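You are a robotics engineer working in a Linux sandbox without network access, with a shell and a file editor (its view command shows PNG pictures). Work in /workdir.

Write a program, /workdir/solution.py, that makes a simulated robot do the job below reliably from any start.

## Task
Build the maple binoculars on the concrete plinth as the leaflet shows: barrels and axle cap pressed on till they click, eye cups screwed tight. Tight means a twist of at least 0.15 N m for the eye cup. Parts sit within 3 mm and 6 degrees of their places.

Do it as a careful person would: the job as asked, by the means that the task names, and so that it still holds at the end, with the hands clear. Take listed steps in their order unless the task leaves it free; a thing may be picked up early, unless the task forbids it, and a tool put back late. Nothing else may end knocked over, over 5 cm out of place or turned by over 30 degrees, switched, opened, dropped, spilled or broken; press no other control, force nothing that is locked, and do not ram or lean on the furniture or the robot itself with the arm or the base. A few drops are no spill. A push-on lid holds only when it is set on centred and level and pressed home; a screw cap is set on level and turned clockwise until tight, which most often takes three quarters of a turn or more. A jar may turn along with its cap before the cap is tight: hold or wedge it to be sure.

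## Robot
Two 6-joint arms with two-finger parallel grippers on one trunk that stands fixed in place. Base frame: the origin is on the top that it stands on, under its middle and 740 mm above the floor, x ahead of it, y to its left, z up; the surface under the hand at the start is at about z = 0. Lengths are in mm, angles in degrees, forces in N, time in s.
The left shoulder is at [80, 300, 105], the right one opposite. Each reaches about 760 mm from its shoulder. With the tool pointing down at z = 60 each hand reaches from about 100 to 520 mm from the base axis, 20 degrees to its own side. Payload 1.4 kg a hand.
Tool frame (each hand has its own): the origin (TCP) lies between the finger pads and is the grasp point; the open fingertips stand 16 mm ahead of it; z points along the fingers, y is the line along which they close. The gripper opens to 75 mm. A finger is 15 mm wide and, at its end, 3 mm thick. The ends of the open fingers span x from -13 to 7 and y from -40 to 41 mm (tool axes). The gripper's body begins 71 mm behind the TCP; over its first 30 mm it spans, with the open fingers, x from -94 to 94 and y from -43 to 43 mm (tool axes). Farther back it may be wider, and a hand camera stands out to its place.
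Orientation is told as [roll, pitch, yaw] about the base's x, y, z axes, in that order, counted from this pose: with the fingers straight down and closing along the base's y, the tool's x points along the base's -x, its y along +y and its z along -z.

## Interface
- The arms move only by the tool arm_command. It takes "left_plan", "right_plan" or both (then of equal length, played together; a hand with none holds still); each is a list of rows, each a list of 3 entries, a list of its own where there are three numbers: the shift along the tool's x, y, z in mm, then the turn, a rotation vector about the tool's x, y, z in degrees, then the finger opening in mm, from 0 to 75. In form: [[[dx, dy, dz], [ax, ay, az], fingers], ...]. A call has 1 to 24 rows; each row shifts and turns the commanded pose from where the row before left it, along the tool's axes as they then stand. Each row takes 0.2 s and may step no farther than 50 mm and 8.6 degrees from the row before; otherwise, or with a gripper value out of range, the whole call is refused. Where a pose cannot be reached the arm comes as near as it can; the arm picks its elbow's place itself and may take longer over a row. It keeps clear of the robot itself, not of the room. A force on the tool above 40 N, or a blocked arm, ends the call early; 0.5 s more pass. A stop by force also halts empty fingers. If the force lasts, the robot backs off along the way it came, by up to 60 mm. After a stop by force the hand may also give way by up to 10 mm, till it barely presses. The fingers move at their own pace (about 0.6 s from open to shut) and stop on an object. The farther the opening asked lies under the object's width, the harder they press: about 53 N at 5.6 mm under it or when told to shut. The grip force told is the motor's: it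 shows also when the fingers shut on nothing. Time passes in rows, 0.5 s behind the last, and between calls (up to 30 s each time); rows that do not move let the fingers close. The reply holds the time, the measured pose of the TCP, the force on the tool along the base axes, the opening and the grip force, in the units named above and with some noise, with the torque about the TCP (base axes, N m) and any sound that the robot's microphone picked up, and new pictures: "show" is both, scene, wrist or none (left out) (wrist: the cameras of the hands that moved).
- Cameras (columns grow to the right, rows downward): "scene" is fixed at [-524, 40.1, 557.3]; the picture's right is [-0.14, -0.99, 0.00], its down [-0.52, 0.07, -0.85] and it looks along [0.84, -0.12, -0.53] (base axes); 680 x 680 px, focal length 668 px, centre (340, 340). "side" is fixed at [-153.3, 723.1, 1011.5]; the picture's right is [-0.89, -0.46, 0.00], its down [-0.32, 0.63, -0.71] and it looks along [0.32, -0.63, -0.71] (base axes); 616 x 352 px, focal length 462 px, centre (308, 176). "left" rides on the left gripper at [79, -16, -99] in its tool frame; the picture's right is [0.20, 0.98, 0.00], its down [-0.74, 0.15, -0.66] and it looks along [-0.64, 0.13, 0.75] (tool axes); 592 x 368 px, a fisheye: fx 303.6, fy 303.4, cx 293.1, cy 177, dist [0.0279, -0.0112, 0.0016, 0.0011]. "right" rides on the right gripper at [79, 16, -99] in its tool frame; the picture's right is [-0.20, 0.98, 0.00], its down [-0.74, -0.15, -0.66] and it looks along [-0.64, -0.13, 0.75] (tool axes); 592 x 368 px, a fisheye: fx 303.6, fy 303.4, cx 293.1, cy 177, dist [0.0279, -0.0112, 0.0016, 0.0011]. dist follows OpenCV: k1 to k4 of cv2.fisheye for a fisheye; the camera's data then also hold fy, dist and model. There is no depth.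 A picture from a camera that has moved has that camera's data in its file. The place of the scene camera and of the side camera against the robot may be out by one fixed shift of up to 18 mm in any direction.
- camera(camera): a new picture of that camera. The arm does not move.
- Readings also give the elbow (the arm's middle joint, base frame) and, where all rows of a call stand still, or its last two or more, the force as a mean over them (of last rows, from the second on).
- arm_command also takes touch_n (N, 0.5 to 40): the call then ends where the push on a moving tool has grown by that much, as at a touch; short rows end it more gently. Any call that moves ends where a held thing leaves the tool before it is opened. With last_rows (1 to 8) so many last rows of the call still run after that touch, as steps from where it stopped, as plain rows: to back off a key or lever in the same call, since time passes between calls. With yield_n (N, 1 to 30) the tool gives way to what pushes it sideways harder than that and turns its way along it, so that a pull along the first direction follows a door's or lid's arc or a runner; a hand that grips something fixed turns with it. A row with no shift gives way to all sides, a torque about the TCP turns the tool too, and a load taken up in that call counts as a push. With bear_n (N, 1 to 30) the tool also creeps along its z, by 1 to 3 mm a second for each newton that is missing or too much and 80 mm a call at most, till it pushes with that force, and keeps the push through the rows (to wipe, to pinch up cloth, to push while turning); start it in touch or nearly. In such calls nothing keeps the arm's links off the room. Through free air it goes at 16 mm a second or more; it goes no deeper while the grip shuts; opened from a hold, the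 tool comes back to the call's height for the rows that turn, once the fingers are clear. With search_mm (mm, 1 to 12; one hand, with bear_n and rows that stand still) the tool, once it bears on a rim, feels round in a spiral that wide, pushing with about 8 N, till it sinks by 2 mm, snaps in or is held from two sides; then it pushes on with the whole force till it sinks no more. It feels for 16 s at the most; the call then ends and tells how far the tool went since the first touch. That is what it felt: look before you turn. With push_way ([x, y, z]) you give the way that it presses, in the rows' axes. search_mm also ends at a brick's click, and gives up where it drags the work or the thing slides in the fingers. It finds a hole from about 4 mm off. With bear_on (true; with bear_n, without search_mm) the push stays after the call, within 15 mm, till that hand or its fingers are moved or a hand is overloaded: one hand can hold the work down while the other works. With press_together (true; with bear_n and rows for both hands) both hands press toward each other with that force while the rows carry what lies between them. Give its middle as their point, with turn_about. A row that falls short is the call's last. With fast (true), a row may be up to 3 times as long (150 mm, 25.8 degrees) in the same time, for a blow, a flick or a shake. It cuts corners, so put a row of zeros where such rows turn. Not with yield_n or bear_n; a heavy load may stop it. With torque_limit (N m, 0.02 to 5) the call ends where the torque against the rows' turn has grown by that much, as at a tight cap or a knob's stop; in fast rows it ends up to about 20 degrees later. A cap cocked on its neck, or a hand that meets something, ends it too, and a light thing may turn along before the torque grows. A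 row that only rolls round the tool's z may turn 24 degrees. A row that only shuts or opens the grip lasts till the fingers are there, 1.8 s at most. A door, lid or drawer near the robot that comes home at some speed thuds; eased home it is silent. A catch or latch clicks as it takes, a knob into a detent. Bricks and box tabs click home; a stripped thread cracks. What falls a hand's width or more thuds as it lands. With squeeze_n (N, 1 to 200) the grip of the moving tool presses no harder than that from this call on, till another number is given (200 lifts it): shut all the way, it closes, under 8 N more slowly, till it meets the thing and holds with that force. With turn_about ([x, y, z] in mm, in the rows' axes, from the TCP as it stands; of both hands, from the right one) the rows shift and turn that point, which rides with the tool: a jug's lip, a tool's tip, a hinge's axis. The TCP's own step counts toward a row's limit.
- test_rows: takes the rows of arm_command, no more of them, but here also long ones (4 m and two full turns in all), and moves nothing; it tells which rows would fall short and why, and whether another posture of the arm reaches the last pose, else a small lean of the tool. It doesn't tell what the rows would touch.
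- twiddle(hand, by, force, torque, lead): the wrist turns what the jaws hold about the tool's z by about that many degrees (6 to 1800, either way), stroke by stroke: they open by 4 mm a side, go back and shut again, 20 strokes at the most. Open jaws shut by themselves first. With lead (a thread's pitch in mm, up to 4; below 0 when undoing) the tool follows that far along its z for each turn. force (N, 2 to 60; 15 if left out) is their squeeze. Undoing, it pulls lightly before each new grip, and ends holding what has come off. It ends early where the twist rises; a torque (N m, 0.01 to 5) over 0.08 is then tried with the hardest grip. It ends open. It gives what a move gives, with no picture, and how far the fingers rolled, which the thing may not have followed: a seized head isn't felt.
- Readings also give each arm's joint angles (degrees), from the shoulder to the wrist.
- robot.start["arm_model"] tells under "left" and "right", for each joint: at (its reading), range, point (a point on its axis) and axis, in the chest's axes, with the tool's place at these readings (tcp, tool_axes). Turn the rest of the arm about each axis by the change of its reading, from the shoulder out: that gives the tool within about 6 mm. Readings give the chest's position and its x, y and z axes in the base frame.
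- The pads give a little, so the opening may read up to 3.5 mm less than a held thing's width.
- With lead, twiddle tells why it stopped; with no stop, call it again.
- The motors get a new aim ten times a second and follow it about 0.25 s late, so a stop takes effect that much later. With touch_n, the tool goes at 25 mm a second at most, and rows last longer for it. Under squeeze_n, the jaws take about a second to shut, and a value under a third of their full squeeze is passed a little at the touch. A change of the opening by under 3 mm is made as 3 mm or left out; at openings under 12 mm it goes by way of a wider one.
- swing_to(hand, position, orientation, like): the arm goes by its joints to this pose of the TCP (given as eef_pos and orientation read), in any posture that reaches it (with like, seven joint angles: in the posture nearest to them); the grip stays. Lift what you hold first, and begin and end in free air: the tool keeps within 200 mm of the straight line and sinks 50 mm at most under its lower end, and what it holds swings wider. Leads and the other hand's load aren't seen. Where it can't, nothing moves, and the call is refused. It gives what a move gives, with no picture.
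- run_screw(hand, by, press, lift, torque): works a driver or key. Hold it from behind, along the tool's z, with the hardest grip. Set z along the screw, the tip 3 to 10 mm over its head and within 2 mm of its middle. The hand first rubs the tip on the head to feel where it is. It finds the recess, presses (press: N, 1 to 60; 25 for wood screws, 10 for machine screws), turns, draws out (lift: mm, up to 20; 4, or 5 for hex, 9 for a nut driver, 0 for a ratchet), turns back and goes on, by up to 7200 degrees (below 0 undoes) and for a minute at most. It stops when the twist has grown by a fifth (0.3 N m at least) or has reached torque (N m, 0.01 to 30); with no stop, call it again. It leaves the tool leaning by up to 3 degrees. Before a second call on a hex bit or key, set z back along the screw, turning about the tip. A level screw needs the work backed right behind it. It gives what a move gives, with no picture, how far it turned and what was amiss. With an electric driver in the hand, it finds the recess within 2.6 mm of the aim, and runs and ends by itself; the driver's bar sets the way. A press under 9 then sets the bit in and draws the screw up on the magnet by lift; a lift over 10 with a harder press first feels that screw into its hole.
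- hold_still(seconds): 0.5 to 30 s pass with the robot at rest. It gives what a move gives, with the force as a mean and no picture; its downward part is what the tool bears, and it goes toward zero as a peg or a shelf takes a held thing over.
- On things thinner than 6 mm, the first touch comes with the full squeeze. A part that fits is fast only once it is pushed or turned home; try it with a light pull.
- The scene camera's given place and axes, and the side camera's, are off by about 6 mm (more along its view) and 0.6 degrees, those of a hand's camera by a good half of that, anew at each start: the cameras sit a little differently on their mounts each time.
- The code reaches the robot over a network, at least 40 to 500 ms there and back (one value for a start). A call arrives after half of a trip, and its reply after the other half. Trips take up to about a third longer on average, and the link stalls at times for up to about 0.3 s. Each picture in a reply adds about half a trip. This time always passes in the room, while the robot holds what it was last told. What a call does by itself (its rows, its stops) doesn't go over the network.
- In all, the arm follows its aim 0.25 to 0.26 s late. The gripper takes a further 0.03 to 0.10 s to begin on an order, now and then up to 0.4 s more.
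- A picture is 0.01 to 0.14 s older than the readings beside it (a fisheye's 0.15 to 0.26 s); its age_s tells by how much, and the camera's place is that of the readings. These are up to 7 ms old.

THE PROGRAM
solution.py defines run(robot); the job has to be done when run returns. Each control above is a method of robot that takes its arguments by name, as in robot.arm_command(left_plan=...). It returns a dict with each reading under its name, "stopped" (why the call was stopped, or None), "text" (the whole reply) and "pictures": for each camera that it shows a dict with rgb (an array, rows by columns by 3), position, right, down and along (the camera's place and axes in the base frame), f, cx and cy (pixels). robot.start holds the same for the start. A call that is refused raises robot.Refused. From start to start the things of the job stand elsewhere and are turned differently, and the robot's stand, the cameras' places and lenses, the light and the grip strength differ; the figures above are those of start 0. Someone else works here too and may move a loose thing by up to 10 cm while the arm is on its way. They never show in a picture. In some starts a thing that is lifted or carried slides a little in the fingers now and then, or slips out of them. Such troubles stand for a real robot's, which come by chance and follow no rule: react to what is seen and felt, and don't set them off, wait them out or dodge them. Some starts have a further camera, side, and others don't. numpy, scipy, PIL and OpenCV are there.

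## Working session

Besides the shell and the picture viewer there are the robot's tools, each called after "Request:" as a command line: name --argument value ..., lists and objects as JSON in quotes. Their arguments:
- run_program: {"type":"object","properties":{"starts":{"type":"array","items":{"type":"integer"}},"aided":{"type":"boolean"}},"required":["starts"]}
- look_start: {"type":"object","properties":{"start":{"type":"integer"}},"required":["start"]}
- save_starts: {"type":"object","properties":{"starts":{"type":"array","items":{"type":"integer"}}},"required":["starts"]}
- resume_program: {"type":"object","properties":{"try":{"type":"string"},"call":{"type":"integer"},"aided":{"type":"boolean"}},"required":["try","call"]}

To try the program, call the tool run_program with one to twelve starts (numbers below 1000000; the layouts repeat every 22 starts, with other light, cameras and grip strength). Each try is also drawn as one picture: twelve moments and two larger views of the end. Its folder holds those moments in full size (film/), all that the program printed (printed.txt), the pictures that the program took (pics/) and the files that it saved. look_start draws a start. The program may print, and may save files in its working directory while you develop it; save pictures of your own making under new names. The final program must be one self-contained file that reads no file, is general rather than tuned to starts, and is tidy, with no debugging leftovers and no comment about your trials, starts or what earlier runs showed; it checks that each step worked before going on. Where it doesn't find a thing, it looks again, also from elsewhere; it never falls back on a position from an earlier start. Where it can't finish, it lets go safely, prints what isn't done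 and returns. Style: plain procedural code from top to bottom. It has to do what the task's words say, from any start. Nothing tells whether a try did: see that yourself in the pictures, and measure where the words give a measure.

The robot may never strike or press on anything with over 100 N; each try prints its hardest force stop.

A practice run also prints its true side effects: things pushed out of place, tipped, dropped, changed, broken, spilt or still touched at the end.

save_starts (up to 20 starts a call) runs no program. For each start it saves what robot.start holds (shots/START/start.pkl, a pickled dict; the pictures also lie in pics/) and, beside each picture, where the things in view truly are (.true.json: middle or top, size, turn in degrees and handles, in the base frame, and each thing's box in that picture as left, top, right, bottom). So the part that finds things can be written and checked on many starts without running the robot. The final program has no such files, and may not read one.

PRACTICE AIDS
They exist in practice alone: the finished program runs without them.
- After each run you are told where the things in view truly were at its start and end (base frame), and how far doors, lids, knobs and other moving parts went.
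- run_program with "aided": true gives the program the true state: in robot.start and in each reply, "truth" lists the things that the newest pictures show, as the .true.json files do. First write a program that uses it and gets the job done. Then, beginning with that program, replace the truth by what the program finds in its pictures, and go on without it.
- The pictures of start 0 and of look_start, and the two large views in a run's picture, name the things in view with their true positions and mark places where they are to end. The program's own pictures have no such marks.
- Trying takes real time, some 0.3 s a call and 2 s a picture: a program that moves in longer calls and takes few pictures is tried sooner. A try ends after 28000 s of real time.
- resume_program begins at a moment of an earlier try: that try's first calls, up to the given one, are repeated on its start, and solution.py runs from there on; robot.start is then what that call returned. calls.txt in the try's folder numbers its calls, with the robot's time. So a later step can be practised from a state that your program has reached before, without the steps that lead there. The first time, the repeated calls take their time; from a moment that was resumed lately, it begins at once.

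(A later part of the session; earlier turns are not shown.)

```bash
cd /workdir; cat src/9_run*
```

```text
# ---------------------------------------------------------------- the job

MOST_PARTS = 20


def begin(robot):
    start = robot.start
    vars(job).clear()
    vars(job).update(robot=robot, arms={}, working=None, heard="", table_colour={}, walls=FIRST_WALLS, surveyed=False,
                     parts=[], leaflet=[], planned=[], steps=[],
                     dropped=set(), missed=[], tried=[], last_grip=np.eye(4), last_place=None,
                     doubt=np.zeros((2 * ERRORS + 6 * MOST_PARTS,) * 2), random=np.random.default_rng(0))
    job.fixtures = [fixture(POST, shift()), fixture(POLE, shift(z=55) @ turn(1, -19))]
    for i, (name, y) in enumerate((("right", -300), ("left", 300))):
        model = start["arm_model"][name]
        left, _, right = np.linalg.svd(np.array(model["tool_axes"]).T)
        tool = shift(*model["tcp"]) @ shift(z=105.1)
        tool[:3, :3] = left @ right
        camera = inv(tool) @ picture_pose(start["pictures"][name])
        arm = Record(name=name, base=shift(60, y), mount=camera, balls=hand_balls(camera[:3, 3]),
                     slot=slice(ERRORS * i, ERRORS * (i + 1)), error=ERROR_MEAN.copy(), lead=LEAD_MEAN.copy(),
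                     lead_doubt=np.diag(LEAD_SPREAD.ravel() ** 2), kick=np.array([KICK, KICK]),
                     aim=None, rows=0, read=np.zeros(6), told=np.zeros(6), opening=75.0)
        set_doubt(arm.slot, ERROR_SPREAD)
        job.arms[name] = arm
        job.fixtures.append(fixture(ARM_BASE, arm.base))
    take_readings(start)
    for arm in job.arms.values():
        arm.view = new_view(start["pictures"][arm.name], arm.name)


def loose(step):
    return [part for part in named(step.name) if not part.built]


def over_seat(step, point):
    return point is not None and norm(point[:2] - seat(step)[0][:2, 3]) < 20


def prepare(step):
    """Stands a step's part up or moves it, before the work is tall. Tells whether there is no more to do for now."""
    parts = [part for part in loose(step) if all(part is not other.meant for other in job.steps[:step.number])]
    grip = cheapest(grip_for(step, part, part.pose) for part in parts)
    step.meant = grip and grip.part
    return bool(grip) or not parts or not move_nearer(step, parts[-1])


def carry_out(step):
    """Does the next thing towards a step. Tells whether the step is done."""
    if not step.part:
        parts = [part for part in loose(step) if over_seat(step, part.pose[:3, 3])] or loose(step)
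        if not parts:
            job.missed = []
            raise Trouble(f"the {step.name} is not to be found")
        grip = cheapest(grip_for(step, part, part.pose) for part in parts)
        if not grip:
            if not any(move_nearer(step, part) for part in parts):
                lose(parts[0], parts[0].pose[:3, 3])
                raise Trouble(f"the {step.name} cannot be got at")
            return False
        move = grip.cost > 10 and best_move(step, grip.part)
        if move and move.onward_cost < grip.cost - 3:
            pick(move)
            put_down(move.arm)
            return False
        pick(grip)
        put_on(grip.arm, step)
    if step.name in THREAD:
        screw_tight(step)
    step.done = True
    return True


def free_hand():
    """Takes the working hand clear and puts down what it holds."""
    arm = job.working
    if arm:
        leave(arm)
        if held_by(arm):
            check_hold(arm)
            set_aside(arm)


def find_lost():
    """Looks for a part that has got away. One that seems to have dropped on to its guides must not be on the table, too."""
    step = next((step for step in job.steps if not step.part), job.steps[-1])
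    job.planned = []
    if step.name in lacking() and over_seat(step, job.last_place):
        part = add_part(step.name, resting(step))
        reset_doubt(part, SETTLING)
        if find_on_guides(job.working, step, part) > 0.45:
            job.planned = [fixture(part.form, part.pose)]
        forget(part)
    search([], job.last_place)
    seeming, job.planned = job.planned, []
    if seeming and step.name in lacking():
        part = add_part(step.name, seeming[0].pose)
        reset_doubt(part, SETTLING)
        if step.name not in PRESSED:
            count_as_built(step, part)
    job.missed = lacking()


def follow_plinth():
    """Takes up a plinth that has been found anew. Its label and all that is built on it go with it."""
    if "plinth" in lacking():
        job.missed = []
        raise Trouble("the plinth is not to be found")
    old, new = job.base.part, named("plinth")[0]
    if new is not old:
        new.pose = new.pose @ turn(2, 0 if new.pose[:, 0] @ old.pose[:, 0] > 0 else 180)
        job.base.part = new
        for part in job.parts:
            if part.built:
                part.pose = new.pose @ inv(old.pose) @ part.pose
                add_doubt(part, [3, 3, 0, 0, 0, 2])


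def persist(action, step):
    """Repeats an action till it is done, and sets things straight after each trouble."""
    troubles, upset = 0, False
    for _ in range(30):
        try:
            if upset:
                free_hand()
            upset = False
            if lacking() and lacking() != job.missed:
                find_lost()
            follow_plinth()
            if action(step):
                return
        except Exception as trouble:
            print(f"Trying again: {trouble}.")
            job.tried.append(job.last_grip)
            troubles, upset = troubles + 1, True
            if troubles == 12:
                break
    raise Trouble("too many tries have failed")


def finish():
    """Puts down what is held, takes the hands clear, and tells how far the job has got."""
    for _ in range(3):
        try:
            free_hand()
            for arm in job.arms.values():
                park(arm)
            break
        except Exception as trouble:
            print(f"The hands are not clear yet: {trouble}.")
    undone = [step.name for step in job.steps if not step.done] if job.steps else ["all steps"]
    print("Not done: " + ", ".join(undone) + "." if undone else "The binoculars are built.")


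def run(robot):
    begin(robot)
    try:
        survey()
        job.base = Record(part=named("plinth")[0])
        job.steps = leaflet_steps(job.base)
        for step in job.steps:
            persist(prepare, step)
        for step in job.steps:
            persist(carry_out, step)
    except Exception as trouble:
        print(f"Stopping: {trouble}.")
    finish()
```

```bash
cd /workdir; cat src/2_arm.py src/7_hand.py
```

```text
# ---------------------------------------------------------------- the arms

JOINT_AXES = (2, 1, 1, 1, 0, 2)
LINKS = [shift(), shift(20, 0, 105.1), shift(0, 0, 264), shift(-60, 0, 245.05), shift(0, 0, 74), shift()]
TOOL = shift(44, 0, 166.3)
DOWN = turn(1, 180)
LOWEST = np.array([-148, -88, 26, -88, -88, -118])  # a straighter elbow than this cannot be steered
HIGHEST = np.array([148, 118, 175, 88, 88, 118])

STIFFNESS = np.array([1.4, 1.4, 1.4, 0.175, 0.175, 0.175])  # N m for each degree that a joint trails its command
GIVE = np.array([0.35, 0.05, 0.04, 0.07, 0.11, 0.1])  # and how far the link then trails its reading

# What lies between an arm's readings and its true pose: where its base stands, the joints' zeros,
# their sag under load, a rest that is new in each picture, and how the camera sits on its mount.
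ERRORS = 30
BASE, ZERO, FLEX, JITTER, MOUNT = (slice(i, i + 6) for i in range(0, ERRORS, 6))
ERROR_MEAN = np.r_[np.zeros(12), 0, 0.05, 0, 0.57, 1.0, 0, np.zeros(12)]
ERROR_SPREAD = np.array([6, 6, 6, 0.5, 0.5, 0.01,
                         1, 1, 1.5, 2.5, 2.5, 2.5,
                         0.01, 0.06, 0.1, 0.3, 0.5, 0.01,
                         0.06, 0.04, 0.05, 0.1, 0.1, 0.1,
                         2, 2, 2, 0.35, 0.35, 0.35])


def chain(base, joints):
    """The poses of the six links and of the tool, for one posture or an array of them."""
    poses = []
    for j, (link, axis) in enumerate(zip(LINKS, JOINT_AXES)):
        base = base @ link @ turn(axis, joints[..., j])
        poses.append(base)
    return np.stack(poses + [base @ TOOL], -3)


def solve(base, tool):
    """The joint angles for a tool pose, or for an array of them; NaN where the arm is too short."""
    wrist = inv(base) @ tool @ inv(TOOL)
    x, y, z = (wrist[..., i, 3] for i in range(3))
    swivel = np.arctan2(y, x) / DEG
    hand = turn(2, -swivel) @ wrist
    pitch = np.arctan2(hand[..., 0, 2], hand[..., 2, 2]) % (2 * np.pi)
    out = np.hypot(x, y) - 20 - 74 * np.sin(pitch)
    up = z - 105.1 - 74 * np.cos(pitch)
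    upper, fore = 264, np.hypot(60, 245.05)
    cosine = (out ** 2 + up ** 2 - upper ** 2 - fore ** 2) / (2 * upper * fore)
    bend = np.arccos(np.where(np.abs(cosine) <= 1, cosine, np.nan))
    shoulder = np.arctan2(out, up) - np.arctan2(fore * np.sin(bend), upper + fore * cosine)
    elbow = bend + np.arctan2(60, 245.05)
    return np.stack([swivel * DEG, shoulder, elbow, pitch - shoulder - elbow,
                     np.arcsin(-np.clip(hand[..., 1, 2], -1, 1)),
                     np.arctan2(hand[..., 1, 0], hand[..., 1, 1])], -1) / DEG


def joint_axes(poses):
    return np.stack([poses[..., j, :3, axis] for j, axis in enumerate(JOINT_AXES)], -2)


def jacobian(poses, point):
    """How a point on the hand shifts and turns for a degree of each joint."""
    axes = joint_axes(poses)
    return np.vstack([np.cross(axes, point - poses[:6, :3, 3]).T * DEG, axes.T])


def loads(joints):
    """The torque of the arm's weight on each joint, in N m."""
    poses = chain(np.eye(4), joints)
    at = poses[..., :6, :3, 3]
    hand = (poses[..., 5, :, :] @ [8, 0, 70, 1])[..., None, :3]
    centres = np.concatenate([(at[..., :4, :] + at[..., 1:5, :]) / 2, at[..., 4:5, :], hand], -2)
    weights = 9.81 * np.array([0, 1.2, 1.0, 0.4, 0.4, 0.6])[:, None]
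    carried = np.triu(np.ones((6, 6)))
    moments = carried @ (centres * weights) - at * (carried @ weights)
    return (np.cross(moments, -UP) * joint_axes(poses)).sum(-1) / 1000


def true_base(arm):
    return nudge(arm.base, arm.error[BASE])


def joint_error(arm, read):
    return arm.error[ZERO] + arm.error[FLEX] * loads(read) + arm.error[JITTER]


def posture(arm):
    """The joint angles as they truly stand."""
    return arm.read + joint_error(arm, arm.read)


def tool_pose(arm, joints=None):
    return chain(true_base(arm), posture(arm) if joints is None else joints)[..., 6, :, :]


def mount(arm):
    return nudge(arm.mount, arm.error[MOUNT])


def slack(arm, joints):
    """How far the postures are from the nearest joint limit."""
    read = joints - arm.error[ZERO]
    return np.nan_to_num(np.minimum(read - LOWEST, HIGHEST - read).min(-1), nan=-99)


def pointing(yaw, tilt):
    """The tool with level closing line, its fingers leaning by tilt towards the heading yaw."""
    return turn(2, yaw) @ turn(1, -np.asarray(tilt)) @ DOWN


# ---------------------------------------------------------------- the shape of the hand

# Cuts through a finger: z, x of its back, and its inner and outer face counted from the half opening.
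FINGER = np.array([(16, -5.5, 0, 2.7), (-10.8, -29, 1.2, 7.6), (-33, -48, 2.1, 16.7), (-58, -80, 3, 27)])
FINGER_FRONT = 7
PINCH = shift(0.7, 0, 10)  # the point between the pads that is put on a part's axis


def convex(corners):
    return Record(corners=corners, faces=np.unique(ConvexHull(corners).equations.round(4), axis=0))


def finger_piece(cuts, side):
    return convex(np.vstack([grid([back, FINGER_FRONT], [side * inner, side * outer], [z])
                             for z, back, inner, outer in cuts]))


FINGER_PIECES = [(side, finger_piece(cuts, side)) for side in (-1, 1) for cuts in (FINGER[:2], FINGER[1:])]
HAND_PIECES = FINGER_PIECES + [(0, convex(grid([-10, 14], [-66, 66], [-100, -58])))]


def balls_along(start, end, radius, side=0, spacing=None):
    """Rows of x, y, z, radius, and the share of the half opening by which they move along y."""
    count = int(np.ceil(norm(np.subtract(end, start)) / (spacing or radius))) + 1
    return np.c_[np.linspace(start, end, count), np.tile([radius, side], (count, 1))]


def finger_balls(side):
    rows = []
    for z in (14.6, 11, 6, 0, -7, -15, -25, -36, -48, -58):
        back, inner, outer = (np.interp(-z, -FINGER[:, 0], FINGER[:, i]) for i in (1, 2, 3))
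        radius, y = (outer - inner) / 2, side * (outer + inner) / 2
        rows.append(balls_along((back + radius, y, z), (FINGER_FRONT - radius, y, z), radius, side, 2 * radius + 1.5))
    return np.vstack(rows)


def hand_balls(camera):
    body = [balls_along((-72, y, -80), (-8, y, -80), 24, side=y / 41, spacing=32) for y in (-22, -7, 7, 22)]
    return np.vstack([finger_balls(-1), finger_balls(1)] + body + [
        balls_along((-44, 0, -120), (-44, 0, -166), 42), balls_along(camera, camera, 22),
        balls_along((0, camera[1], -130), (60, camera[1], -112), 14, spacing=20)])


LINK_BALLS = {1: balls_along((0, 0, 70), (0, 0, 230), 40),
              2: np.vstack([balls_along((0, 0, 0), (-55, 0, 25), 60), balls_along((-60, 0, 65), (-60, 0, 245), 40)]),
              3: np.vstack([balls_along((0, 0, 37), (0, 0, 74), 40), balls_along((-35, 0, 74), (-60, 0, 74), 38)])}


# ---------------------------------------------------------------- ways to hold a part

ALL_ROUND = np.arange(0, 360, 15)
TILTS = (-42, -36, -30, -24, -12, 0, 10, 17, 25, 35, 40, 44, 49, 55, 60)


def site(width, tips, x=0, yaws=ALL_ROUND, cost=0):
    """A place to grip an upright part: its width there, the fingertips' height, and the ways the hand may face."""
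    return Record(width=width, tips=tips, x=x, yaws=yaws, cost=cost)


SITES = {
    "lens hood": [site(56, 13)],
    "lens": [site(41, 6.5)],
    "barrel": [site(15.8, 55)],
    "bridge": [site(42, 2.5, yaws=(0, 180)), site(6.6, 35, cost=4)],
    "prism housing": [site(48, 10, yaws=(0, 180)), site(6.6, 38, x=20, cost=4)],
    "yoke": [site(30.2, 2.5, x=x, yaws=(0, 180), cost=abs(x) / 8) for x in (0, -14, 14, -29, 29)],
    "focus ring": [site(26.4, 2.5)],
    "dioptre ring": [site(26.4, 2.5)],
    "axle cap": [site(16.2, 3)],
    "long eyepiece": [site(24.2, 8)],
    "short eyepiece": [site(24.2, 3)],
    "eye cup": [site(31, 8)],
}
LYING_SITES = {  # the other parts are taken by their middle
    "barrel": (0, 0, 16), "bridge": (0, 0, 42), "prism housing": (20, 0, 50), "eye cup": (0, 0, 5)}


def lies(pose):
    return bool(slant(pose) > 45)


def on_head(pose):
    return slant(pose) > 150


def spins(form, spacing=360):
    """The turns about its own axis that leave a part looking alike."""
    return turn(2, np.arange(0, 360, form.period or spacing))


def at_rest(form, pose):
    """How a part that is let go in this pose comes to rest on the table."""
    ups = np.vstack([(rest @ spins(form, 5))[:, 2, :3] for rest in [np.eye(4)] + form.fallen]) @ pose[:3, :3].T
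    up = ups[ups[:, 2].argmax()]
    return touch_down(form, nudge(pose, np.r_[0, 0, 0, unit(np.cross(up, UP)) * np.arccos(min(up[2], 1)) / DEG]))


def room_to(arm, form, tools, opening):
    """The least room between the hand and a shape, for tool poses in the shape's axes."""
    return (distance_to(form.layers, apply(tools, opened_balls(arm, opening)[:, :3])) - arm.balls[:, 3]).min(1)


def site_tools(place, yaws, tilts):
    """Tool poses, in the part's axes, with the lowest corner of the fingertips at the site's height."""
    tools = shift(place.x) @ pointing(yaws, tilts) @ inv(PINCH)
    tools[..., 2, 3] += place.tips + 6 * np.cos(tilts * DEG) + 6.3 * np.abs(np.sin(tilts * DEG))
    return tools


def grips(arm, part, pose):
    """The ways to grip a part that rests at this pose, in groups of one width: tool poses in the part's axes."""
    if lies(pose):
        turns = ((0,), ALL_ROUND) if on_head(pose) else ((-30, -15, 0, 15, 30), (0, 180))
        rolls, yaws, tilts = grid(*turns, np.arange(-40, 63, 6)).T
        point = np.array(LYING_SITES.get(part.name, part.form.middle))
        level = inv(pose @ shift(*point)) @ shift(*apply(pose, point)) @ turn(2, heading(pose[:, 2]))
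        width = -2 * side_distance(next(layer for layer in part.form.layers if layer.z1 > point[2]), point)
        tools = shift(*point) @ turn(2, rolls) @ level @ pointing(yaws, tilts) @ inv(PINCH)
        clear = (room_to(arm, part.form, tools, wide(width)) > 2) & (room_to(arm, TABLE, pose @ tools, wide(width)) > -1)
        return [Record(arm=arm, tools=tools, width=width, tilts=tilts, cost=np.where(clear, (rolls / 20) ** 2, np.inf))]
    groups = []
    for place in SITES[part.name]:
        yaws, tilts = grid(place.yaws, TILTS).T
        groups.append(Record(arm=arm, tools=site_tools(place, yaws, tilts), width=place.width, tilts=tilts,
                             cost=place.cost + ((tilts - 10) / 20) ** 2))
    return groups


def wide(width):
    return min(width + 18, 75)


def away(tools):
    """The direction in which the hand comes and goes."""
    return unit(UP - tools[..., :3, 2])


def hand_cost(arm, tools, opening, rise=0, ignore=()):
    """How awkward it is for the hand to stand at these poses, to leave them, and to come down on them by rise.

    At the top of the rise it may lean by a few degrees.
    """
    poses = np.stack([tools] * 4)
    poses[1:, :, 2, 3] += np.array([3, 3, 3 + rise])[:, None]
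    poses[2, :, :3, 3] += 20 * away(tools)
    joints = solve(true_base(arm), poses)
    margins, room = slack(arm, joints), np.zeros(len(tools))
    margin = (margins + np.array([0, 0, 4, 4])[:, None]).min(0)
    for stage in joints[1:4 if rise else 3]:
        fine = np.flatnonzero((margin > 2) & (room >= 0))
        if len(fine):
            clear = clearance(arm, stage[fine], opening, ignore, laden=False)
            room[fine] = np.where(clear < 3, -1, np.maximum(room[fine], 20 / np.maximum(clear, 3)))
    return np.where((margin > 2) & (room >= 0), room + 25 / np.maximum(margin, 2), np.inf)


def wariness(tools):
    """The extra cost of tool poses that are like those that have been tried before."""
    return sum(8 * np.exp(-norm((tools - tool)[:, :3] * [2, 2, 2, 0.03], axis=(1, 2))) for tool in job.tried)


def holds(part, pose, ignore=()):
    """The grips by which the arms can take a part from this pose, each with its cost."""
    found = []
    for group in [group for arm in job.arms.values() for group in grips(arm, part, pose)]:
        arm, tools = group.arm, pose @ group.tools
        cost = group.cost + hand_cost(arm, tools, wide(group.width), ignore=[part, *ignore]) + wariness(tools)
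        order = [i for i in np.argsort(cost) if np.isfinite(cost[i])]
        if not part.form.period and not lies(pose):
            order = list({group.tilts[i]: i for i in order[::-1]}.values())
        if order:
            found.append(Record(arm=arm, tools=group.tools[order], tilts=group.tilts[order], cost=cost[order],
                                width=group.width))
    return found


def cheapest(options):
    return min((option for option in options if option), key=lambda option: option.cost, default=None)


def best_grip(part, ways, goals, rise=0, ignore=()):
    """Of these ways to take a part, the easiest that also takes it to one of the goals; or None."""
    options = []
    for way in ways:
        tools = (goals[:, None] @ way.tools).reshape(-1, 4, 4)
        cost = hand_cost(way.arm, tools, way.width + 10, rise, [part, *ignore]).reshape(len(goals), -1) + way.cost
        cost += np.array([(slant(goal) / 15) ** 2 * (not lies(goal)) for goal in goals])[:, None]
        goal, tool = np.unravel_index(cost.argmin(), cost.shape)
        if np.isfinite(cost.min()):
            options.append(Record(part=part, arm=way.arm, tool=way.tools[tool], width=way.width, goal=goals[goal],
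                                  cost=cost.min() + (way.arm is not job.working)))
    return cheapest(options)


# ---------------------------------------------------------------- taking and leaving

def in_hand(part):
    """A held part's pose in the tool's axes."""
    return mount(part.holder) @ part.pose


def lead_point(arm):
    """The point of the hand that matters: the held part's origin, or the pinch of the fingers."""
    return in_hand(held_by(arm)) if held_by(arm) else PINCH


def straight(arm, goal, pace=4):
    """The postures that take the hand's lead point straight to a pose."""
    return glide(arm, posture(arm), lead_point(arm), goal, pace)


def way_off(arm, joints, ignore=()):
    """Postures that lead from these joints into free air, or as far as there is room."""
    tool = tool_pose(arm, joints)
    direction = UP if held_by(arm) else away(tool)
    path = glide(arm, joints, lead_point(arm), shift(*120 * direction) @ tool @ lead_point(arm), 10.1)
    room = clearance(arm, np.vstack([joints, path]), arm.opening, ignore, laden=False)
    free = (clearance(arm, path, arm.opening) > ROOM + 6) & (lowest(arm, path) > TALLEST_PART + 10)
    cramped = room[2:] < min(room[:2].min() - 1, 8)
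    return path[:np.argmax(np.r_[free[:-1] | cramped, True]) + 1]


def way_to(arm, goal, ignore=()):
    """Postures that take the hand's lead point from free air to just short of a pose."""
    joints = solve(true_base(arm), goal @ inv(lead_point(arm)))
    if slack(arm, joints) < -8:
        raise Trouble(f"the {arm.name} arm does not reach")
    return way_off(arm, glide(arm, joints, lead_point(arm), goal, 10)[-1], ignore)[::-1]


def leave(arm):
    """Takes the hand from where it has worked into free air."""
    free_move(arm, way_off(arm, posture(arm)))


def sight(arm, part, within_mm=12, close=False):
    """Looks at a part, which has to be where it is thought to be. From close by, its edges have to show."""
    before = part.pose
    job.last_place = before[:3, 3]
    view = look(arm, searching=True)
    if not known(part) or part.number not in view.seen and (
            close or colour_share(view, part, seen_pose(view, part), "table") > 0.15):
        forget(part)
        raise Trouble(f"the {part.name} is not where it was")
    if norm(gap(before, part.pose)[:3]) > within_mm:
        raise Trouble(f"the {part.name} has moved")


def weighing(axes, tolerances):
    """Weights for a miss, from tolerances along and about these axes."""
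    return block_diag(axes[:3, :3].T, axes[:3, :3].T) / np.array(tolerances, float)[:, None]


def surround(grip):
    """Brings the open fingers round a part."""
    arm, part = grip.arm, grip.part
    tool = part.pose @ grip.tool
    drive(arm, straight(arm, shift(z=1.5) @ tool @ PINCH))
    leeway = np.interp((tool @ PINCH)[2, 3], [11, 15], [1, 1.8])  # in height, which is less close to the table
    if settle(arm, PINCH, tool @ PINCH, weighing(turn(2, heading(tool[:, 1])), [1.5, 1.2, leeway, 1.5, 1.2, 2])) > 4:
        raise Trouble(f"the hand does not get round the {part.name}")


def pick(grip):
    """Grips a part, measures how it sits in the hand, and lifts it."""
    arm, part = grip.arm, grip.part
    job.last_grip, part.taken_from = part.pose @ grip.tool, part.pose
    take_over(arm)
    arm.opening = wide(grip.width)
    travel(arm, way_to(arm, part.pose @ grip.tool @ PINCH, [part])[0])
    sight(arm, part)
    free_move(arm, way_to(arm, part.pose @ grip.tool @ PINCH, [part]))
    sight(arm, part, close=True)
    surround(grip)
    set_fingers(arm, 0)
    if not grip.width - 5 < arm.width < grip.width + 2:
        add_doubt(part, [5, 5, 0, 0, 0, 10])
        set_fingers(arm, wide(grip.width))
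        raise Trouble(f"the grip on the {part.name} has failed")
    arm.opening = max(grip.width - 10, 0)
    tool = tool_pose(arm)
    part.pose = shift(*tool[:2, 1] * (tool[:3, 1] @ (tool - part.pose @ grip.tool)[:3, 3])) @ part.pose
    add_doubt(part, [1, 1, 0.1, 0.7, 0.7, 3])
    view = look(arm)
    by_state = seen_by_state(view, part)
    doubt = by_state @ job.doubt @ by_state.T
    part.pose, part.holder, part.width, part.planned = seen_pose(view, part), arm, arm.width, grip.goal @ grip.tool
    set_doubt(part.slot, np.zeros(6))
    job.doubt[part.slot, part.slot] = doubt
    leave(arm)


def feel_hold(arm):
    """Makes sure that the part is still in the hand."""
    part = held_by(arm)
    if arm.width < part.width - 3:
        lose(part, world_pose(part)[:3, 3])
        raise Trouble(f"the {part.name} has slipped out")


def check_hold(arm):
    feel_hold(arm)
    return look(arm)


def let_go(arm, pose, spreads):
    """Opens the hand. The part is expected to come to rest at this pose."""
    feel_hold(arm)
    part = held_by(arm)
    part.pose, part.holder = pose, None
    reset_doubt(part, spreads)
    set_fingers(arm, part.width + 12)


def put_down(arm):
    """Sets the held part on the table as planned. A part that leans a little rights itself."""
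    part = held_by(arm)

    def lowered():
        return touch_down(part.form, part.planned @ in_hand(part))

    travel(arm, way_to(arm, lowered())[0])
    check_hold(arm)
    free_move(arm, way_to(arm, lowered()))
    check_hold(arm)
    for _ in range(3):
        height = apply(world_pose(part), part.form.skin)[:, 2].min()
        if height > 0.7:
            drive(arm, straight(arm, shift(z=-height - 2) @ world_pose(part)))
    rest = at_rest(part.form, world_pose(part))
    scatter = 3 + abs(slant(world_pose(part)) - slant(rest)) / 3
    let_go(arm, rest, [scatter, scatter, 0.15, 0.15, 0.15, scatter])
    leave(arm)
    sight(arm, part, 30)
```

```bash
cd /workdir; cat src/5_move.py
```

```text
# ---------------------------------------------------------------- keeping clear

BOARD_WIDTH, BOARD_LENGTH, BOARD_LEAN = 422, 303, 30
BOARD = shape("grey", [solid(0, BOARD_LENGTH + 4, 1, x=(0, 30), y=BOARD_WIDTH / 2)])
STAND = shape("grey", [solid(0, 60, 1, x=(40, 192), y=BOARD_WIDTH / 2), solid(60, 200, 1, x=(120, 192), y=BOARD_WIDTH / 2)])
TABLE = Record(layers=[solid(-100, 0, 2000)])
POST = shape("grey", [solid(0, 40, 54), solid(40, 90, 44)])
POLE = shape("grey", [solid(0, 600, 30)])
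ARM_BASE = shape("grey", [solid(0, 6, 5, x=(-45, 45), y=100), solid(6, 150, 50)])
KEEP_OUT = [solid(0, 60, 55, y=72), solid(60, 85, 44, y=72), solid(85, 165, 68)]  # the robot goes no nearer to an arm's base
OWN_CIRCLE = 165  # the room that an arm needs round its base, also beyond the table's edge
FIRST_WALLS = np.array([[1.0, 0, 370], [0, 1, 465], [0, -1, 465]])  # normal and distance; they hold till the table is mapped
TALLEST_PART = 78
ROOM = 14  # kept round the hand and what it carries on their way


def fixture(form, pose):
    return Record(form=form, pose=pose, holder=None, built=True)


def held_by(arm):
    return next((part for part in job.parts if part.holder is arm), None)


def opened_balls(arm, opening):
    return arm.balls[:, :4] + np.outer(arm.balls[:, 4], [0, opening / 2, 0, 0])


def arm_balls(arm, joints, opening, laden=True):
    """Centres, radii, and the number of those that go with the hand, for an array of postures."""
    poses = chain(true_base(arm), joints)
    hand, part = opened_balls(arm, opening), held_by(arm)
    if part and laden:
        hand = np.vstack([hand, np.c_[apply(mount(arm) @ part.pose, part.form.balls[:, :3]), part.form.balls[:, 3]]])
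    groups = [(6, hand)] + list(LINK_BALLS.items())
    return (np.concatenate([apply(poses[:, link], balls[:, :3]) for link, balls in groups], 1),
            np.concatenate([balls[:, 3] for _, balls in groups]), len(hand))


def clearance(arm, joints, opening, ignore=(), laden=True):
    """For each posture, the least room between the arm and all else; 40 stands for plenty."""
    centres, radii, in_hand = arm_balls(arm, joints, opening, laden)
    room = np.minimum(centres[..., 2] - radii + np.where(radii < 6, 8, 0), 40)
    to_wall = (job.walls[:, 2] - centres[..., :2] @ job.walls[:, :2].T).min(-1)
    room = np.minimum(room, np.maximum(to_wall, OWN_CIRCLE - norm(centres[..., :2] - arm.base[:2, 3], axis=-1)) - radii)
    own = centres[:, :in_hand, None] - centres[:, None, in_hand:in_hand + len(LINK_BALLS[1]):2]
    room[:, :in_hand] = np.minimum(room[:, :in_hand], norm(own, axis=-1).min(-1) - radii[:in_hand] - 45)
    as_read = arm_balls(arm, joints - arm.error[ZERO], opening, False)
    bare = as_read[0][:, :as_read[2]] - arm.error[:3]
    allowed = np.min([distance_to(KEEP_OUT, bare - each.base[:3, 3]) for each in job.arms.values()]
                     + [distance_to(POST.layers, bare) - 8], 0)
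    room[:, :as_read[2]] = np.minimum(room[:, :as_read[2]], allowed - radii[:as_read[2]])
    squares = (centres ** 2).sum(-1)
    for thing in job.parts + job.fixtures + job.leaflet + job.planned:
        if thing.holder or any(thing is other for other in ignore):
            continue
        middle = apply(thing.pose, thing.form.middle)
        near = squares - 2 * centres @ middle + middle @ middle < (thing.form.size + radii + 30) ** 2
        if thing.form is ARM_BASE and norm(thing.pose[:3, 3] - arm.base[:3, 3]) < 1:
            near[:, in_hand:] = False
        if near.any():
            distance = distance_to(thing.form.layers, apply(inv(thing.pose), centres[near]))
            radius = radii[np.nonzero(near)[1]]
            room[near] = np.minimum(room[near], distance - radius - (0 if thing.built else np.minimum(radius / 2, 5)))
    other = other_arm(arm)
    far, far_radii, _ = arm_balls(other, other.rest[None], 75, False)
    far, far_radii, big = far[0, far_radii > 3], far_radii[far_radii > 3], radii > 3
    apart = np.sqrt(np.abs(squares[:, big, None] - 2 * centres[:, big] @ far.T + (far ** 2).sum(1))) - far_radii
    room[:, big] = np.minimum(room[:, big], apart.min(-1) - radii[big] - 40)
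    return room.min(1)


def lowest(arm, joints):
    """For each posture, the height of the lowest point of the hand and what it carries."""
    centres, radii, in_hand = arm_balls(arm, joints, 75)
    return (centres[:, :in_hand, 2] - radii[:in_hand]).min(1)


def other_arm(arm):
    return next(other for other in job.arms.values() if other is not arm)


STRIDE = np.array([3.5, 3.5, 3.5, 6, 6, 7.5])  # degrees of each joint for a row


def between(start, end, pace=1.0):
    """The postures from start (left out) to end, at most pace strides apart."""
    count = int(np.abs((end - start) / STRIDE).max() / pace) + 1
    return np.linspace(start, end, count + 1)[1:]


def route(arm, start, goal, opening):
    """Postures that lead from start to goal without touching anything, above the loose parts where the ends allow."""
    at_ends = clearance(arm, np.array([start, goal]), opening)
    floor = min(TALLEST_PART + 5, lowest(arm, np.array([start, goal])).min() - 5)

    def clear(a, b):
        for pace in (2, 0.35):
            path = between(a, b, pace)
            off_ends = [np.abs((path - end) / STRIDE).max(1) for end in (start, goal)]
            need = np.min([np.full(len(path), ROOM)] + [room - 2 + off for room, off in zip(at_ends, off_ends)], 0)
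            if lowest(arm, path).min() < floor or (clearance(arm, path, opening) < need).any():
                return False
        return True

    if clear(start, goal):
        return [goal]
    leaving, arriving = [], []
    for scatter in (1, 2, 4, 7):
        share = job.random.uniform(-0.1, 1.1, (150, 1)).clip(0, 1)
        stops = start + share * (goal - start) + scatter * (
            job.random.normal(size=(150, 6)) * [3, 5, 5, 6, 5, 8] + [0, -5, 0, 0, 0, 0])
        stops = stops[(slack(arm, stops) > 4) & (lowest(arm, stops) > floor)]
        stops = stops[clearance(arm, stops, opening) > ROOM + 5] if len(stops) else stops
        for stop in sorted(stops, key=lambda s: norm((s - start) / STRIDE) + norm((s - goal) / STRIDE))[:25]:
            from_start, to_goal = clear(start, stop), clear(stop, goal)
            if from_start and to_goal:
                return [stop, goal]
            leaving += [stop] * from_start
            arriving += [stop] * to_goal
        pairs = sorted(itertools.product(leaving, arriving), key=lambda pair: norm((pair[0] - pair[1]) / STRIDE))
        for first, second in pairs[:25]:
            if clear(first, second):
                return [first, second, goal]
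    raise Trouble(f"the {arm.name} arm finds no free way")


# ---------------------------------------------------------------- moving

# A command has to lead a joint: by its friction, by more of that for each N m of load, and by its sag for each N m.
RUB, DRAG, SAG = range(3)
LEAD_MEAN = np.array([[0.6, 0.5, 0.5, 1.25, 1.15, 0.9], [0, 0.14, 0.14, 0, 0, 0], [0, -0.04, -0.04, -0.15, 0, 0]])
LEAD_SPREAD = np.array([[0.1, 0.1, 0.1, 0.2, 0.2, 0.15], [0, 0.02, 0.02, 0, 0, 0], [0, 0.02, 0.02, 0.15, 0.15, 0]])

# A joint cannot be led by less than a few tenths of a degree. A short pulse beyond KICK moves it by smaller steps.
KICK = np.array([0.95, 1.0, 1.0, 1.7, 1.6, 1.2])
KICK_YIELD = 0.45  # degrees of movement for each degree of pulse
KICK_SCATTER = np.array([0.5, 0.5, 0.5, 0.25, 0.17, 0.17])  # as a share of the step
JOINTS = np.arange(6)
DRIFT_ROWS = 30  # after so many rows their sum may no longer be the commanded pose


def take_readings(reply):
    """Follows the joint readings, less the give of the links. Pictures set them more finely."""
    for arm in job.arms.values():
        arm.angles = list(reply[arm.name + "_joint angles"])
        angles = np.delete(arm.angles, 2) - [0, 0, 0, 0, 90, 0]
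        angles[[0, 4, 5]] *= -np.sign(arm.base[1, 3])
        arm.strain = np.zeros(6) if arm.aim is None else arm.aim - angles
        arm.read = arm.read + (angles - GIVE * arm.strain) - arm.told
        arm.told, arm.width = angles - GIVE * arm.strain, reply[arm.name + "_gripper_width"]
    job.heard += str(reply.get("heard") or "")
    return reply


def anchor(arm):
    """Rows count from the commanded pose, which is unknown after a stop and drifts on long ways. This sets it anew."""
    aim = rest_aim(arm, posture(arm))
    pose = chain(arm.base, aim)[6]
    level = pose @ DOWN
    angles = [np.arctan2(level[2, 1], level[2, 2]), -np.arcsin(level[2, 0]), np.arctan2(level[1, 0], level[0, 0])]
    try:
        reply = job.robot.swing_to(hand=arm.name, position=pose[:3, 3].tolist(),
                                   orientation=(np.array(angles) / DEG).tolist(), like=arm.angles)
    except job.robot.Refused:
        if arm.aim is None:
            arm.aim, arm.sent, arm.rows = aim, pose, DRIFT_ROWS + 1
        return
    arm.aim, arm.sent, arm.rows = aim, pose, 0
    take_readings(reply)


def command(arm, aims, opening=None, **options):
    """Plays commanded joint angles as rows, then sets a new opening. Where it ends early, arm.aim is None.

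    The rows are rounded as the robot rounds them, so that their sum stays its commanded pose.
    """
    if arm.aim is None:
        anchor(arm)
    aims, rows = list(np.clip(aims, LOWEST + 0.2, HIGHEST - 0.2)), []
    for start, end in zip([arm.aim] + aims, aims):
        step = gap(arm.sent, chain(arm.base, end)[6])
        count = int(max(norm(step[:3]) / 44, norm(step[3:]) / 8)) + 1
        for pose in chain(arm.base, np.linspace(start, end, count + 1)[1:])[:, 6]:
            step = inv(arm.sent) @ pose
            rows.append([step[:3, 3].round(1).tolist(), rotvec(step).round(2).tolist(), arm.opening])
            arm.sent = arm.sent @ nudge(np.eye(4), np.ravel(rows[-1][:2]))
    if opening is not None:
        arm.opening = float(np.clip(opening, 0, 75))
        rows.append([[0, 0, 0], [0, 0, 0], arm.opening])
    arm.rows += len(rows)
    for first in range(0, len(rows), 24):
        arm.aim = None
        reply = job.robot.arm_command(**{arm.name + "_plan": rows[first:first + 24]}, **options)
        if reply["stopped"] or any("out of reach" in key for key in reply):
            break
        arm.aim = aims[-1]
    return take_readings(reply)


def rest_aim(arm, joints):
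    """The command under which the joints stand unstrained in this true posture."""
    return joints - joint_error(arm, joints - arm.error[ZERO]) + arm.lead[SAG] * loads(joints)


def friction(arm, joints):
    """How far a command has to lead each joint to keep it moving."""
    return arm.lead[RUB] + arm.lead[DRAG] * np.abs(loads(joints))


def leading(arm, path):
    """The commands that lead the joints through true postures, and the way that each joint went last."""
    before, way, aims = posture(arm), np.zeros(6), []
    for point in path:
        moving = np.abs(point - before) > 0.02
        way, before = np.where(moving, np.sign(point - before), way), np.where(moving, point, before)
        aims.append(rest_aim(arm, before) + way * friction(arm, before))
    return aims, way


def drive(arm, path, **options):
    """Moves through true postures and eases off at the end."""
    aims, way = leading(arm, path)
    command(arm, aims + aims[-1:] * 2 + [rest_aim(arm, path[-1])], **options)
    return way


def learn_lead(arm, way, miss):
    """A Kalman update of the arm's leads, from how far the joints that went this way have fallen short."""
    load = loads(arm.read)
    rates = np.hstack([np.diag(way), np.diag(way * np.abs(load)), np.diag(np.abs(way) * load)])
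    doubt = arm.lead_doubt + np.diag(LEAD_SPREAD.ravel() ** 2) / 200
    gain = doubt @ rates.T @ inv(rates @ doubt @ rates.T + 0.3 ** 2 * np.eye(6))
    arm.lead += (gain @ np.clip(miss, -0.8, 0.8)).reshape(3, 6)
    arm.lead_doubt = doubt - gain @ rates @ doubt


def free_move(arm, path):
    """A move that meets nothing, and so shows how far the joints lag."""
    if arm.rows > DRIFT_ROWS:
        anchor(arm)
    start = posture(arm)
    way = drive(arm, path)
    if arm.aim is None:
        raise Trouble(f"the {arm.name} arm was stopped on its way")
    learn_lead(arm, way * (way * (path[-1] - start) > 1), path[-1] - posture(arm))


def travel(arm, goal):
    path, start = [], posture(arm)
    for stop in route(arm, start, goal, max(arm.width, 0 if held_by(arm) else arm.opening)):
        ease = np.linspace(0, 1, int(1.3 * len(between(start, stop))) + 2)[1:, None]
        path += list(start + (stop - start) * (1 - np.cos(np.pi * ease)) / 2)
        start = stop
    free_move(arm, path)


def glide(arm, joints, point, goal, pace):
    """Postures, pace mm apart, that take a point of the hand (a pose in the tool's axes) straight to a goal.

    Where a joint is at its limit, the hand leans instead.
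    """
    base, weights, path = true_base(arm), np.array([1, 1, 1, 0.7, 0.7, 0.7]), []
    low, high = LOWEST + 1.7 + arm.error[ZERO], HIGHEST - 1.7 + arm.error[ZERO]
    start = chain(base, joints)[6] @ point
    step = gap(start, goal)
    for share in np.linspace(0, 1, int(max(norm(step[:3]), 2 * norm(step[3:])) / pace) + 2)[1:]:
        for _ in range(4):
            poses = chain(base, joints)
            now = poses[6] @ point
            miss = gap(now, nudge(start, share * step)) * weights
            rates = jacobian(poses, now[:3, 3]) * weights[:, None]
            for _ in range(2):
                change = np.linalg.solve(rates.T @ rates + 0.05 * np.eye(6), rates.T @ miss)
                rates = rates * ~(((joints >= high) & (change > 0)) | ((joints <= low) & (change < 0)))
            joints = np.clip(joints + np.clip(change, -5, 5), low, high)
        path.append(joints)


def inch(arm, change):
    """A small step of some joints."""
    read, start, way = arm.read, posture(arm), np.sign(change)
    end = rest_aim(arm, start + change)
    if np.abs(change).max() > 0.8:
        drive(arm, [start + change * (np.abs(change) > 0.4)])
        return
    rows = (way > 0).astype(int), JOINTS
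    pulse = way * (arm.kick[rows] + arm.lead[DRAG] * np.abs(loads(start))) + change / KICK_YIELD
    command(arm, [rest_aim(arm, start) + pulse, end, end])
    arm.read = np.where((way == 0) & (np.abs(arm.read - read) < 0.15), read, arm.read)
    short = np.clip(way * (start + change - posture(arm)), -0.3, 0.3)
    arm.kick[rows] = np.clip(arm.kick[rows] + 0.4 * short / KICK_YIELD, KICK - 0.6, KICK + 0.6)


JOINT_SETS = grid(*[(0, 1)] * 6)[1:]


def amend(arm, now, goal, weights):
    """Inches a pose that goes with the hand towards its goal, by the set of joints that promises most."""
    if arm.rows > DRIFT_ROWS:
        anchor(arm)
    miss = weights @ gap(now, goal)
    rates = weights @ jacobian(chain(true_base(arm), posture(arm)), now[:3, 3])
    used = rates * JOINT_SETS[:, None]
    changes = np.linalg.solve(used.transpose(0, 2, 1) @ used + 0.1 * np.eye(6), (miss @ used)[..., None])[..., 0]
    scatter = (0.06 * JOINT_SETS + KICK_SCATTER * np.minimum(np.abs(changes), 0.6)) * norm(rates, axis=0)
    beyond = slack(arm, posture(arm) + changes) < min(1.7, slack(arm, posture(arm)) - 0.01)
    caution = 0.7 if norm(miss) < 2.5 else 0.2
    cost = norm(miss - changes @ rates.T, axis=1) ** 2 + caution * norm(scatter, axis=1) ** 2 + 100 * beyond
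    inch(arm, changes[cost.argmin()])


def settle(arm, point, goal, weights, tries=10):
    """Inches a point of the hand (a pose in the tool's axes) to its goal. Gives the weighted miss that is left."""
    for attempt in range(tries + 1):
        now = tool_pose(arm) @ point
        miss = norm(weights @ gap(now, goal))
        if miss < 1 + 0.025 * attempt ** 2 or attempt == tries:
            return miss
        amend(arm, now, goal, weights)


def relax(arm):
    command(arm, [rest_aim(arm, posture(arm))] * 2)


def set_fingers(arm, opening):
    command(arm, [rest_aim(arm, posture(arm))], opening)


def look(arm, searching=False):
    """Takes a picture with the hand's camera. It corrects the known parts' poses and, when searching, the list of parts."""
    view = new_view(job.robot.camera(camera=arm.name)["pictures"][arm.name], arm.name)
    arm.read = view.read
    if searching:
        read_view(view)
    else:
        absorb(view)
    return view
```

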